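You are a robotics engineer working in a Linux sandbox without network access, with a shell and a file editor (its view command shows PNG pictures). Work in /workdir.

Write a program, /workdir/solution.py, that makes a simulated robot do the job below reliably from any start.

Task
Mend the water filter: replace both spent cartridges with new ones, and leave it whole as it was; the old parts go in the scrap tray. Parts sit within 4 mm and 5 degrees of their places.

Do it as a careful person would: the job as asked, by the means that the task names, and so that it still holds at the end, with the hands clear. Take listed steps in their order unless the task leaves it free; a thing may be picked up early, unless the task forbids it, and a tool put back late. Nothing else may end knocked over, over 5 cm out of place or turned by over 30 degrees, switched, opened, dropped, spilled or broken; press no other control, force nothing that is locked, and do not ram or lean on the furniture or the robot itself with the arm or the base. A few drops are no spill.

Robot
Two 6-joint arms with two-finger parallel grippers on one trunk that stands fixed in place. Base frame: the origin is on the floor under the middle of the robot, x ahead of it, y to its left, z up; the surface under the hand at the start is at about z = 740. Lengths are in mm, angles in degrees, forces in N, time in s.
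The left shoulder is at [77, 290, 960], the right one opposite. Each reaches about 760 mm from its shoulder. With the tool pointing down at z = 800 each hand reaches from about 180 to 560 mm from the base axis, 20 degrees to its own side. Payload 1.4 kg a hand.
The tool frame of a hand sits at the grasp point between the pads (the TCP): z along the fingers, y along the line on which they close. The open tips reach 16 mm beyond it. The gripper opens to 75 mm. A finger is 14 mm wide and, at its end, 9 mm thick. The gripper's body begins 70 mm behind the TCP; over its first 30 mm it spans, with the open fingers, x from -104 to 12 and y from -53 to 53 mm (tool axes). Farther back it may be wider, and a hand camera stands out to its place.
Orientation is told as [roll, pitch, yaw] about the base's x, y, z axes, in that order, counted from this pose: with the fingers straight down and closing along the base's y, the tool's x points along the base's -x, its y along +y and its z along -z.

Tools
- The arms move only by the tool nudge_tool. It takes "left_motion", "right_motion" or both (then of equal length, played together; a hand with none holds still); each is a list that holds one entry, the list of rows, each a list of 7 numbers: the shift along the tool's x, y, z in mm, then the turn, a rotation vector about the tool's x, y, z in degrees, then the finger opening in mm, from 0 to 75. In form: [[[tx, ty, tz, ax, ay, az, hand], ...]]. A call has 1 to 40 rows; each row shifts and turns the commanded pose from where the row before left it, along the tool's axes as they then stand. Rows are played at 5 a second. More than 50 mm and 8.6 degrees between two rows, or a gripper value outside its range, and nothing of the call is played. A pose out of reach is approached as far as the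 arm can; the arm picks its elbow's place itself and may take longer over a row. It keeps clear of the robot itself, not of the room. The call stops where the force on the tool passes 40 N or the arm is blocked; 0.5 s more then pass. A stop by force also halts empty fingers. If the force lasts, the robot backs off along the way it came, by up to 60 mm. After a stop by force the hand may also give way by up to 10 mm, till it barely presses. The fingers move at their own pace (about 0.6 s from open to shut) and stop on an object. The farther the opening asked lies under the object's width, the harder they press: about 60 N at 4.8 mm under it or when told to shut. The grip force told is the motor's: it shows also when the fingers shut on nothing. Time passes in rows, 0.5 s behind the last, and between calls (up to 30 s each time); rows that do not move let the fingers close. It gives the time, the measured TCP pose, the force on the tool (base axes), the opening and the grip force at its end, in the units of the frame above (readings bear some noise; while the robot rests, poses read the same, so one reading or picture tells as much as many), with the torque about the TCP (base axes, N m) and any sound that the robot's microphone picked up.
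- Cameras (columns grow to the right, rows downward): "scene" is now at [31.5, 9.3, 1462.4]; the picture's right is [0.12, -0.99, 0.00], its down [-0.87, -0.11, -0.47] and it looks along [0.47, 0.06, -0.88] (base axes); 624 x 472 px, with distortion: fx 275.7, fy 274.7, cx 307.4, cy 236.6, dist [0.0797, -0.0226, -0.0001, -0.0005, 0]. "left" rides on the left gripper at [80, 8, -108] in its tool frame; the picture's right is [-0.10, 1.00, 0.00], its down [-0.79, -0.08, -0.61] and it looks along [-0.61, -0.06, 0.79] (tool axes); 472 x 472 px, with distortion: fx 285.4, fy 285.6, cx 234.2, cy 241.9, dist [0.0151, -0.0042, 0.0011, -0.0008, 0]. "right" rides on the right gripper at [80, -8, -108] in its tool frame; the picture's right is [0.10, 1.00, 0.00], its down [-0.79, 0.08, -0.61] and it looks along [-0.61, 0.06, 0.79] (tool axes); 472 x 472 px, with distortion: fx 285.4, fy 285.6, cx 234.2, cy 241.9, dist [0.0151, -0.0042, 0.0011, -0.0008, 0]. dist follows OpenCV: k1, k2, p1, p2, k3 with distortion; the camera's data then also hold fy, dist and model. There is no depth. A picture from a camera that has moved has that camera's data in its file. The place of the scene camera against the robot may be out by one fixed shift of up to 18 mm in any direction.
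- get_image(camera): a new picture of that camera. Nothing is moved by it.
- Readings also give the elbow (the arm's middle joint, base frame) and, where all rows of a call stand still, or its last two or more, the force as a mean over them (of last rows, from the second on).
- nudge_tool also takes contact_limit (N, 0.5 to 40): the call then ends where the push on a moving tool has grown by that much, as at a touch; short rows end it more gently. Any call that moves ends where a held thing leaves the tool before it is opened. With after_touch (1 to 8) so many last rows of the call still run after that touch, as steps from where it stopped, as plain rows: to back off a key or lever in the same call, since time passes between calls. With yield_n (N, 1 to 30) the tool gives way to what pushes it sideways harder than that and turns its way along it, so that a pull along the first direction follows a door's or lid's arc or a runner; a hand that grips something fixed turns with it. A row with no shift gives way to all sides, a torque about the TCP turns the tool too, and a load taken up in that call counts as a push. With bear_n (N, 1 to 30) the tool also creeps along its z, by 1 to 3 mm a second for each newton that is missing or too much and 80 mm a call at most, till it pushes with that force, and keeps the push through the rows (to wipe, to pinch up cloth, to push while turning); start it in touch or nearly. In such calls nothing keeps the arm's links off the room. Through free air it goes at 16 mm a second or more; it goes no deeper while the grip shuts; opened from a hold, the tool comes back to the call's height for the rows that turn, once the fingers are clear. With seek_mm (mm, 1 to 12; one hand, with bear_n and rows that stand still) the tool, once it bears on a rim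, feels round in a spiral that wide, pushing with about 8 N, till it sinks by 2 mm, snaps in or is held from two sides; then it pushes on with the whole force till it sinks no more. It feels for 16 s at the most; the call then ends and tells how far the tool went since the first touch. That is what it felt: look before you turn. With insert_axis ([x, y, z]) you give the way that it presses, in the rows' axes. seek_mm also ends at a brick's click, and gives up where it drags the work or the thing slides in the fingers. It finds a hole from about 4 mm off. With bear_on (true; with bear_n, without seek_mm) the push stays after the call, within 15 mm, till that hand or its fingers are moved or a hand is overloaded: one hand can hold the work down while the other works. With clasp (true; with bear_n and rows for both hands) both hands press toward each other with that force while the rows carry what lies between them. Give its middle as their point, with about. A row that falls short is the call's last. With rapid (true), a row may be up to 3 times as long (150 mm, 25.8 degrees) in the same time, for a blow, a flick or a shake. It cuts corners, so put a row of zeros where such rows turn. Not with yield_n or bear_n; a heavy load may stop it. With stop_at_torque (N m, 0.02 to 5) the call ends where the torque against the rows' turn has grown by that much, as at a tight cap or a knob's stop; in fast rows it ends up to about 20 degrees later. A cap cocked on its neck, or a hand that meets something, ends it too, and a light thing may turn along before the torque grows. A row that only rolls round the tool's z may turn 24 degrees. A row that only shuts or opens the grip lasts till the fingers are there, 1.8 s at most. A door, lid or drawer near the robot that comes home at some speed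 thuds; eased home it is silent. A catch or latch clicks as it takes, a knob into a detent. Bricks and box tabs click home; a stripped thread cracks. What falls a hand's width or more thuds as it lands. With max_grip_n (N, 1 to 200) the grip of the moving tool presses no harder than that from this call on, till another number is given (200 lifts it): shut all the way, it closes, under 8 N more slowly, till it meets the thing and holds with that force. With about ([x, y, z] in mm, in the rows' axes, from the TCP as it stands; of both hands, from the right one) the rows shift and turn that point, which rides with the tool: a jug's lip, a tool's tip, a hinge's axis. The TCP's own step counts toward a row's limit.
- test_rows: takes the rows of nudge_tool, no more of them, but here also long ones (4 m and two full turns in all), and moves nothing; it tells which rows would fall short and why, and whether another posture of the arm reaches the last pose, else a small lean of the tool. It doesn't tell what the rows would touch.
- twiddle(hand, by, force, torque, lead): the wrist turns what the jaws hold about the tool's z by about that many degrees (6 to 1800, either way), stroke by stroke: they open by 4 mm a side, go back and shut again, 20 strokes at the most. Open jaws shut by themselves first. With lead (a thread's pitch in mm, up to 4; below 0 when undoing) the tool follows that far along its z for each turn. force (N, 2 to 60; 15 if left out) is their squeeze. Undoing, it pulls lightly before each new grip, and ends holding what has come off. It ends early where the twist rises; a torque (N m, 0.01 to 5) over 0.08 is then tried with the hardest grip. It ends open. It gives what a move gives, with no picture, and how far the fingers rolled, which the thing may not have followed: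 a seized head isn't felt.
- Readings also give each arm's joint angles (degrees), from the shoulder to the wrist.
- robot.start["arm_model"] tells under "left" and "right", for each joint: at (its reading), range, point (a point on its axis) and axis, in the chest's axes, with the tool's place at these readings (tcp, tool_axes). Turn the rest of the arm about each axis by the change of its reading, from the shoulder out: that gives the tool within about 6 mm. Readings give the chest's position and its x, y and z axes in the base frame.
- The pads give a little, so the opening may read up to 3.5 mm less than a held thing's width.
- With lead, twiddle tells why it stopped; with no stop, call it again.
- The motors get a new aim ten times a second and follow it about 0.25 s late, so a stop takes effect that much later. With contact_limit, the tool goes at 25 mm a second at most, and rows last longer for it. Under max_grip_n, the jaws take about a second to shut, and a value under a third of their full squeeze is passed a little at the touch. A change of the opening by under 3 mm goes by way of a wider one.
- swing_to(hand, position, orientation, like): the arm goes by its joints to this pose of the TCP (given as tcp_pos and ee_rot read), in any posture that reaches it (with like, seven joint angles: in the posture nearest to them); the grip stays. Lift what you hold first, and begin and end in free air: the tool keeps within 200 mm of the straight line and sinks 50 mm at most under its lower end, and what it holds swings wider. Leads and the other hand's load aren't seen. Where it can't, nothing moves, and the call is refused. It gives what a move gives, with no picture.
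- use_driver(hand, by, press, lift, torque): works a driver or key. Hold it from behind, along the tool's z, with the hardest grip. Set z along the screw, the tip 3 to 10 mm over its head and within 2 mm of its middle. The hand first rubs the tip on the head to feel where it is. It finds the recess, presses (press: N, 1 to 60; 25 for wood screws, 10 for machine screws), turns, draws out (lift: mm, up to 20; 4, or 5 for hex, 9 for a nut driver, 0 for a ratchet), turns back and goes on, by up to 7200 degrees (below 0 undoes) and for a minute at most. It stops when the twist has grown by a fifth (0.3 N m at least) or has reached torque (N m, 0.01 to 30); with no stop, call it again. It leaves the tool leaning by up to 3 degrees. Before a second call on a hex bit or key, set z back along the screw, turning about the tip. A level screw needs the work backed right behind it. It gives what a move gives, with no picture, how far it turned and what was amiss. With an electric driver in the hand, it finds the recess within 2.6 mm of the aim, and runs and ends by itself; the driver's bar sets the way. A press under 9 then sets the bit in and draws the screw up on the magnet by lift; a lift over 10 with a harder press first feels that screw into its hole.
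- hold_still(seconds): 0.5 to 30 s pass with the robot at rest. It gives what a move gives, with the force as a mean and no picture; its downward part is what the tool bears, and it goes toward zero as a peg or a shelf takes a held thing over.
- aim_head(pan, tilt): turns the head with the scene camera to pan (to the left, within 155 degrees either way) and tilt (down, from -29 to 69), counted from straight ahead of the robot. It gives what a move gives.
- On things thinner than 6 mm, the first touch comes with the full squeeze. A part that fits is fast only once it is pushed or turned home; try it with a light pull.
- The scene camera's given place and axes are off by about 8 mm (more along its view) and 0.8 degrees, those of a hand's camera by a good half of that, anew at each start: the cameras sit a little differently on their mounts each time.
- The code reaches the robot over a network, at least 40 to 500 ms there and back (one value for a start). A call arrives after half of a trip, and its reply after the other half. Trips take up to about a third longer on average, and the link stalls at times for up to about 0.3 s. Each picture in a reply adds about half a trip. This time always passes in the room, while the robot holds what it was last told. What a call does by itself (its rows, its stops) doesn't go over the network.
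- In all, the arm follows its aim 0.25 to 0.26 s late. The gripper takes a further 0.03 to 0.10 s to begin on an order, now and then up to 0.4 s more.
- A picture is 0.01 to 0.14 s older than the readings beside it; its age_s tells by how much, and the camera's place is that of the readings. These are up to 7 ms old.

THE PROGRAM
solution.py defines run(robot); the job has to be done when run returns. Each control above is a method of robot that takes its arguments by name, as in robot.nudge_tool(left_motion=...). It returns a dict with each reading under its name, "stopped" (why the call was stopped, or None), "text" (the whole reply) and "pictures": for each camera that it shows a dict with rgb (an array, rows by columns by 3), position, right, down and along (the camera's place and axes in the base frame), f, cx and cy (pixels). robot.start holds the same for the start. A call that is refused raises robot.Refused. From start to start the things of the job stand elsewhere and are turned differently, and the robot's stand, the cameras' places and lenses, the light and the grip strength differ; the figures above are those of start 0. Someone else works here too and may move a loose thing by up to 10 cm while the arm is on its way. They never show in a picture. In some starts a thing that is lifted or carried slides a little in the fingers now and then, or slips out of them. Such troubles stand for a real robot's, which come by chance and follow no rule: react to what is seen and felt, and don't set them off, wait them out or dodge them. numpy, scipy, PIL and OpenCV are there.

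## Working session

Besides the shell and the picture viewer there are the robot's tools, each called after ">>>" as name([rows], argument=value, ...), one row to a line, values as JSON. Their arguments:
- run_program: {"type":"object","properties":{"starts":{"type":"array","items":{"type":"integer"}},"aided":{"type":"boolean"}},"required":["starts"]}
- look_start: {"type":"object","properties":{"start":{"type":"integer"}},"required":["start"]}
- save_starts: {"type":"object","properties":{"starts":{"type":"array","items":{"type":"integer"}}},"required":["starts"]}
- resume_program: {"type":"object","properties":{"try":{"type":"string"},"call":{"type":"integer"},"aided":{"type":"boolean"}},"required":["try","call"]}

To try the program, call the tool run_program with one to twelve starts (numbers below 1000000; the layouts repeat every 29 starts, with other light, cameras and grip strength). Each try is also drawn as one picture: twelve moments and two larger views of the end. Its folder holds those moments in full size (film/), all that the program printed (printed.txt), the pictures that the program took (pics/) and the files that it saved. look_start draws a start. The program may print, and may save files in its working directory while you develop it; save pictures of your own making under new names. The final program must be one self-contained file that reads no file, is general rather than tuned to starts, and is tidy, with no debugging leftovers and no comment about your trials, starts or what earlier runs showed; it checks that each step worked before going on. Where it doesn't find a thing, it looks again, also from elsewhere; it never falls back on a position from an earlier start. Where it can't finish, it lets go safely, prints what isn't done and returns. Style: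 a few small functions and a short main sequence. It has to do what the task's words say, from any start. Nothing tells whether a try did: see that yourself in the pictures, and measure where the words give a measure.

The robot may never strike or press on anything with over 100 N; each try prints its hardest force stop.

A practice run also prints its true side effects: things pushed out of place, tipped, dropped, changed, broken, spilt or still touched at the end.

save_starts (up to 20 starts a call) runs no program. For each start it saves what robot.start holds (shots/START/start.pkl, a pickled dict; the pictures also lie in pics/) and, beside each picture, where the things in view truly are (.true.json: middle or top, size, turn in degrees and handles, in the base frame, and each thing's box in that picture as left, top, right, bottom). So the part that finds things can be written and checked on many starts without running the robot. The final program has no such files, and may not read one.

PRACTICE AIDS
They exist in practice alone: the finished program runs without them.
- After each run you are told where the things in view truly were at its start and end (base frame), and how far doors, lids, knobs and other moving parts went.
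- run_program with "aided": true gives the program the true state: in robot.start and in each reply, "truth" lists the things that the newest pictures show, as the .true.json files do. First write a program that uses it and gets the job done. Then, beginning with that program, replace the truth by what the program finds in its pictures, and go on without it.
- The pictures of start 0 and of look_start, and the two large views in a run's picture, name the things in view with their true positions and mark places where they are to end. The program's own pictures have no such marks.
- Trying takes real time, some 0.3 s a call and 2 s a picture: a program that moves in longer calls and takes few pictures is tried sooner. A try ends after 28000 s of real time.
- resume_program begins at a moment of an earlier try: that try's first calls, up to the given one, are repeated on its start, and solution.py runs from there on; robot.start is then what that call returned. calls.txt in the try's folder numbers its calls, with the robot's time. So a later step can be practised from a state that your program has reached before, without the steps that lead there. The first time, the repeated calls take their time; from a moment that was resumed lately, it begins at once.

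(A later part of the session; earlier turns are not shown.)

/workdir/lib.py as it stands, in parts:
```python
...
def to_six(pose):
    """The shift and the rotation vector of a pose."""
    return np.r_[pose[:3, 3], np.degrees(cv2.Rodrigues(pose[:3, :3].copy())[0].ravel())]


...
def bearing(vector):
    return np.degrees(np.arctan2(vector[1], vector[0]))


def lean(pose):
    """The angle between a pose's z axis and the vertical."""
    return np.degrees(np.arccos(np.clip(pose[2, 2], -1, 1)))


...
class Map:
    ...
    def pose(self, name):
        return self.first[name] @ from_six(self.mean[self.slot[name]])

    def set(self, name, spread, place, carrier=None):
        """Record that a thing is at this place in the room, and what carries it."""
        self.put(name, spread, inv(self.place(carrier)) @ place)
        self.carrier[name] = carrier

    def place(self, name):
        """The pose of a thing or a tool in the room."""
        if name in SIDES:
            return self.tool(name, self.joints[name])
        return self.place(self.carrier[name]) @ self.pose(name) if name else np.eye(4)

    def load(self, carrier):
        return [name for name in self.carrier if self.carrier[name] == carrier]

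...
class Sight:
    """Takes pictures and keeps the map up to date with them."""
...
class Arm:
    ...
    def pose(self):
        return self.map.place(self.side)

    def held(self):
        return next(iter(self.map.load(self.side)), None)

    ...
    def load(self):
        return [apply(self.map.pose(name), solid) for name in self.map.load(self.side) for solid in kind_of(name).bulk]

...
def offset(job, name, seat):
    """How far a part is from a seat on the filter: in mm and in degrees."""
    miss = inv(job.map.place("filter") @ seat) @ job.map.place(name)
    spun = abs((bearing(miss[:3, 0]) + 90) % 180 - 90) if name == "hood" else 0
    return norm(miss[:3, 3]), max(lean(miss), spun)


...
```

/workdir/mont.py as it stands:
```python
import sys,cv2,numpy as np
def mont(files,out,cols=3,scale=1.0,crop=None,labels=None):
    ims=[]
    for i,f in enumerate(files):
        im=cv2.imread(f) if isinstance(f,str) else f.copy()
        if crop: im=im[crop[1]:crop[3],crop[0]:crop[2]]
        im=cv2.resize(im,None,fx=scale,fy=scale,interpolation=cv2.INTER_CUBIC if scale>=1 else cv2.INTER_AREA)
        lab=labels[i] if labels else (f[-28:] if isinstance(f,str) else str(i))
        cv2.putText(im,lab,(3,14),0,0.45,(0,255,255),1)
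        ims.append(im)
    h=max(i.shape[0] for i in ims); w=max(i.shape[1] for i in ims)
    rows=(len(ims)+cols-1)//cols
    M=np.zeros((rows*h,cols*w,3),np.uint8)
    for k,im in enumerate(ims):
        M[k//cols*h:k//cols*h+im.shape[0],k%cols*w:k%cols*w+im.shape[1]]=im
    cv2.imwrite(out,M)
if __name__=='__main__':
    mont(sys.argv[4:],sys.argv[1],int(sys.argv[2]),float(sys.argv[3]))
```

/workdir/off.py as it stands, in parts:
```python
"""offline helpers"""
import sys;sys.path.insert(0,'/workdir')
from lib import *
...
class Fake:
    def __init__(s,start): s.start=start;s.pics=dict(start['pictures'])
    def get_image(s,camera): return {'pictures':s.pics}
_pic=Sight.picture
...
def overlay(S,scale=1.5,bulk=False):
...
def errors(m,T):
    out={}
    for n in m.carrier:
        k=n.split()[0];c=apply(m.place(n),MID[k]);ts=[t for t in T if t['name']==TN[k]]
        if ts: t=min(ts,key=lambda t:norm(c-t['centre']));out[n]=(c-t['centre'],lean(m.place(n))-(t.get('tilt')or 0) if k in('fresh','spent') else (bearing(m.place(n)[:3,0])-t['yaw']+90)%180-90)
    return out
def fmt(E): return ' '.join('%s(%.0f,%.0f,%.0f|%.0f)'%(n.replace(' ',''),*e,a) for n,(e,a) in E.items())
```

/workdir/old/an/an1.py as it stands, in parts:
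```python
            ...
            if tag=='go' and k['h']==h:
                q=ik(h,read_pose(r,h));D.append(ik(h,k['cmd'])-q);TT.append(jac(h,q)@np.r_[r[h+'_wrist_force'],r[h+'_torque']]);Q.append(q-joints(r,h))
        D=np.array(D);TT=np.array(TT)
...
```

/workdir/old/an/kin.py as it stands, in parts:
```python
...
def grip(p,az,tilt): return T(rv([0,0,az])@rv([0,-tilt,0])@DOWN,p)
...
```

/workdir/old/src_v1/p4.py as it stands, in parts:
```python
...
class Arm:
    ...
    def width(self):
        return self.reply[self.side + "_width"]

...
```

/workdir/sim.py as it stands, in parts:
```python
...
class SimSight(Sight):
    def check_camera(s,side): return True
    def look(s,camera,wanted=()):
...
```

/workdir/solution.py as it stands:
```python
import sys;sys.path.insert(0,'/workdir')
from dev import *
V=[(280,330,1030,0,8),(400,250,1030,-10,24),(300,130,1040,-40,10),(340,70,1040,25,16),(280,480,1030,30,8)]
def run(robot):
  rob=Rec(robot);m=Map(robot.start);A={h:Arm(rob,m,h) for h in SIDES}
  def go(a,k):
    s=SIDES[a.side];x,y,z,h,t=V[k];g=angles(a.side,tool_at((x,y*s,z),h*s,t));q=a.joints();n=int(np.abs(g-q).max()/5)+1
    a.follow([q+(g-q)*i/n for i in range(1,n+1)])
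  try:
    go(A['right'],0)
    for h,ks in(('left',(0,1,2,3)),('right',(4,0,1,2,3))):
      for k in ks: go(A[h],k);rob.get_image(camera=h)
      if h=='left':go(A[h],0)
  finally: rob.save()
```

```bash
cd /workdir && cat > dev.py <<'E'
"""development wrapper: logs calls, traces steps, saves overlays"""
from off import *
import os,traceback
def pack(r):
    r=dict(r)
    if r.get('pictures'): r['pictures']={c:{**p,'rgb':cv2.imencode('.png',p['rgb'])[1]} for c,p in r['pictures'].items()}
    return r
def unpack(r):
    r=dict(r)
    if r.get('pictures'): r['pictures']={c:{**p,'rgb':cv2.imdecode(p['rgb'],1)} for c,p in r['pictures'].items()}
    return r
class Rec:
    def __init__(s,robot): s.r=robot;s.start=robot.start;s.Refused=robot.Refused;s.log=[('start',{},pack(robot.start))];s.last=robot.start;s.truth=None
    def __getattr__(s,n):
        def f(**k):
            try: r=getattr(s.r,n)(**k)
            except s.Refused as e: say('!! REFUSED',e);s.log.append((n,k,{'refused':str(e)}));raise
            s.log.append((n,k,pack(r)))
            if n!='get_image':
                s.last=r
                if r['stopped'] or r.get('heard') or 'reach' in r['text'] or 'short' in r['text']: say('!!',r['stopped'],r.get('heard'),r['text'][:300].split('time_s')[0].replace('\n',' ') if not r.get('heard') or r['stopped'] else '')
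            if 'truth' in r: s.truth=r['truth']
            return r
        return f
    def save(s): pickle.dump(s.log,open('log.pkl','wb'))
class G: rob=None;out=None;depth=0;ov=True;job=None
def say(*a):
    print('%3d %4.0f %s'%(len(G.rob.log)-1,G.rob.last['time_s'],' '*G.depth),*a,file=G.out,flush=True)
def ps(p): return '(%.0f,%.0f,%.0f t%.0f h%.0f)'%(*p[:3,3],180-lean(p),bearing(p[:3,2]))
def wrap(owner,name,before=None,after=None):
    f=getattr(owner,name)
    def g(*a,**k):
        if before: say(name,before(*a,**k))
        G.depth+=bool(before)
        try: r=f(*a,**k)
        except Trouble as t:
            if before and not getattr(t,'said',0): say('TROUBLE',t);t.said=1
            raise
        finally: G.depth-=bool(before)
        if after: say('='+name,after(r,*a,**k))
        return r
    g.__name__=name;setattr(owner,name,g)
def force(a): return 'F%s w%.1f'%(np.round(G.rob.last[a.side+'_wrist_force']).astype(int),a.map.width[a.side])
def miss(a,p): return '%s miss %s %s'%(a.side[0],a.pose()[:3,3]-p[:3,3],to_six(inv(p)@a.pose())[3:])+' '+force(a)
def looked(r,s,camera,wanted=()):
    m=s.map;n=len(G.rob.log)-1
    if G.ov: cv2.imwrite('ov/%03d.jpg'%n,overlay(s,1),[1,88])
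    d=[]
    for k in m.carrier:
        if k in r and m.carrier[k]!='filter':
            P=m.place(k);e=P[:3,3]-G.before[k][:3,3] if k in G.before else None
            d.append(k[:2]+k[-1]+('NEW(%.0f,%.0f,%.0f l%.0f)'%(*P[:3,3],lean(P)) if e is None else '(%.0f,%.0f,%.0f|%.0f)'%(*e,norm(to_six(inv(P)@G.before[k])[3:5])) if norm(e)>1.5 else '')+('[in hand %s l%.0f]'%(inv(m.pose(k))[:3,3],lean(P)) if m.carrier[k] else ''))
    t=''
    if G.rob.truth: t='\n            TRUTH '+fmt(errors(m,G.rob.truth))
    return camera+' '+' '.join(d)+(' DOUBT %s'%s.doubted if s.doubted else '')+t
def install():
    f=Sight.look
    def look(s,camera,wanted=()):
        G.before={k:s.map.place(k) for k in s.map.carrier};return f(s,camera,wanted)
    Sight.look=look
    wrap(Sight,'look',None,looked);wrap(Sight,'check_camera',None,lambda r,s,side:'%s %s %s'%(side,r,s.map.mean[s.map.slot[side+' camera']]))
    for n in 'survey take_off_hood scrap install put_on_hood let_go'.split(): wrap(lib,n,lambda job,*a:(setattr(G,'job',job),' '.join(a))[1])
    wrap(lib,'mount',lambda job,name,seats:'%s %s'%(name,[np.round(offset(job,name,s),1) for s in seats]))
    for n in 'pick hand_over bring set_down'.split(): wrap(Job,n,lambda s,name,*a:name)
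    wrap(Job,'grasp',lambda s,arm,name,grip,spin:'%s %s %s grip %s'%(arm.side,name,ps(s.map.place(name)@spin@grip.pose),ps(grip.pose)))
    wrap(Job,'release',lambda s,arm:'%s at %s lean %.0f'%(arm.held(),s.map.place(arm.held())[:3,3],lean(s.map.place(arm.held()))))
    wrap(Job,'recover',lambda s:'')
    wrap(Arm,'travel',None,lambda r,a,p:ps(p)+' '+miss(a,p));wrap(Arm,'move',None,lambda r,a,p,*k,**kk:ps(p)+' '+miss(a,p))
    wrap(Arm,'settle',None,lambda r,a,p,*k,**kk:miss(a,p));wrap(Arm,'jaws',None,lambda r,a,o:'%s %s'%(o,force(a)))
    wrap(Arm,'push',None,lambda r,a,f,*k:'%s z%.1f %s'%(f,a.pose()[2,3],force(a)))
install()
def main(robot,out=None,ov=True):
    G.rob=Rec(robot);G.out=out or open('trace.txt','w');G.ov=ov;os.makedirs('ov',exist_ok=True);t=time.process_time()
    try: lib.run(G.rob)
    except Exception: traceback.print_exc(file=G.out);traceback.print_exc(limit=-3)
    finally:
        if not out: G.rob.save()
        print('calls',len(G.rob.log),'t',G.rob.last['time_s'],'cpu %.0f'%(time.process_time()-t))
class Replay:
    class Refused(Exception): pass
    class End(BaseException): pass
    def __init__(s,run,stop=None):
        s.L=pickle.load(open(f'/workdir/runs/{run}/log.pkl','rb'))[:stop and stop+1];s.start=unpack(s.L[0][2]);s.k=0
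    def __getattr__(s,n):
        def f(**k):
            s.k+=1
            if s.k>=len(s.L): raise s.End()
            m,kk,r=s.L[s.k]
            if m!=n or set(kk)!=set(k) or n=='get_image' and kk!=k: print('DIVERGED at',s.k,n,m);raise s.End()
            if 'refused' in r: raise s.Refused(r['refused'])
            return unpack(r)
        return f
def replay(run,stop=None,quiet=True):
    os.chdir('/tmp')
    try: main(Replay(run,stop),open('/tmp/trace.txt','w') if quiet else sys.stdout,False)
    except Replay.End: pass
    os.chdir('/workdir');return G.job
E
cat > dev_solution.py <<'E'
import sys;sys.path.insert(0,'/workdir')
import dev
def run(robot): dev.main(robot)
E
cp dev_solution.py solution.py; python3 -c "import solution"
export OMP_NUM_THREADS=1; nohup python3 sim.py $(seq 0 28) > /tmp/sim.txt 2>&1 &
```

```text
(no output)
```

>>> run_program(starts=[9], aided=true)

```text
start 9: the program ran to its end; ended at 1027 s after 394 calls; force stops 0; side effects: none; picture: runs/015_start9/film.png
truly, at the start (base frame, mm): water filter middle [447.0, -35.0, 828.0], turned -87.0 degrees; filter hood middle [450.0, -14.0, 839.0], turned -87.0 degrees; fresh cartridge middle [385.0, 252.0, 794.0], turned 60.0 degrees; fresh cartridge middle [382.0, 172.0, 794.0], turned 141.0 degrees; spent cartridge middle [448.0, 23.0, 825.0], turned -87.0 degrees; spent cartridge middle [452.0, -51.0, 825.0], turned -87.0 degrees; filter scrap top [435.0, -240.0, 744.0], turned -90.0 degrees; scrap tray middle [435.0, -240.0, 755.0], turned -90.0 degrees; cartridge holder middle [470.0, 200.0, 751.0], turned -90.0 degrees; filter leaflet middle [649.0, 31.0, 873.0], turned -88.0 degrees
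truly, at the end (base frame, mm): water filter middle [447.0, -35.0, 828.0], turned -87.0 degrees; filter hood middle [513.0, -563.0, 809.0], turned -120.0 degrees; fresh cartridge middle [385.0, 252.0, 794.0], turned 60.0 degrees; fresh cartridge middle [382.0, 172.0, 794.0], turned 141.0 degrees; spent cartridge middle [448.0, 23.0, 825.0], turned -87.0 degrees; spent cartridge middle [399.0, -223.0, 766.0], turned 0.0 degrees; filter scrap top [435.0, -236.0, 744.0], turned -91.0 degrees; scrap tray middle [435.0, -236.0, 755.0], turned -91.0 degrees; cartridge holder middle [470.0, 200.0, 751.0], turned -90.0 degrees
truly, parts that move: door lever turns from 0 (shut) to 40 (open) degrees: -0 at the start, -0 to -0 on the way, -0 at the end
scrap spent 1: not found: spent 1
scrap spent 1: not found: spent 1
scrap spent 1: not found: spent 1
scrap spent 1: not found: spent 1
scrap spent 1: not found: spent 1
Not done: scrap spent 1
Not done: scrap spent 2
Not done: install fresh 1
Not done: install fresh 2
Not done: put_on_hood
Not done: scrap spent 1
Not done: scrap spent 2
calls 395 t 1027.2 cpu 283
```

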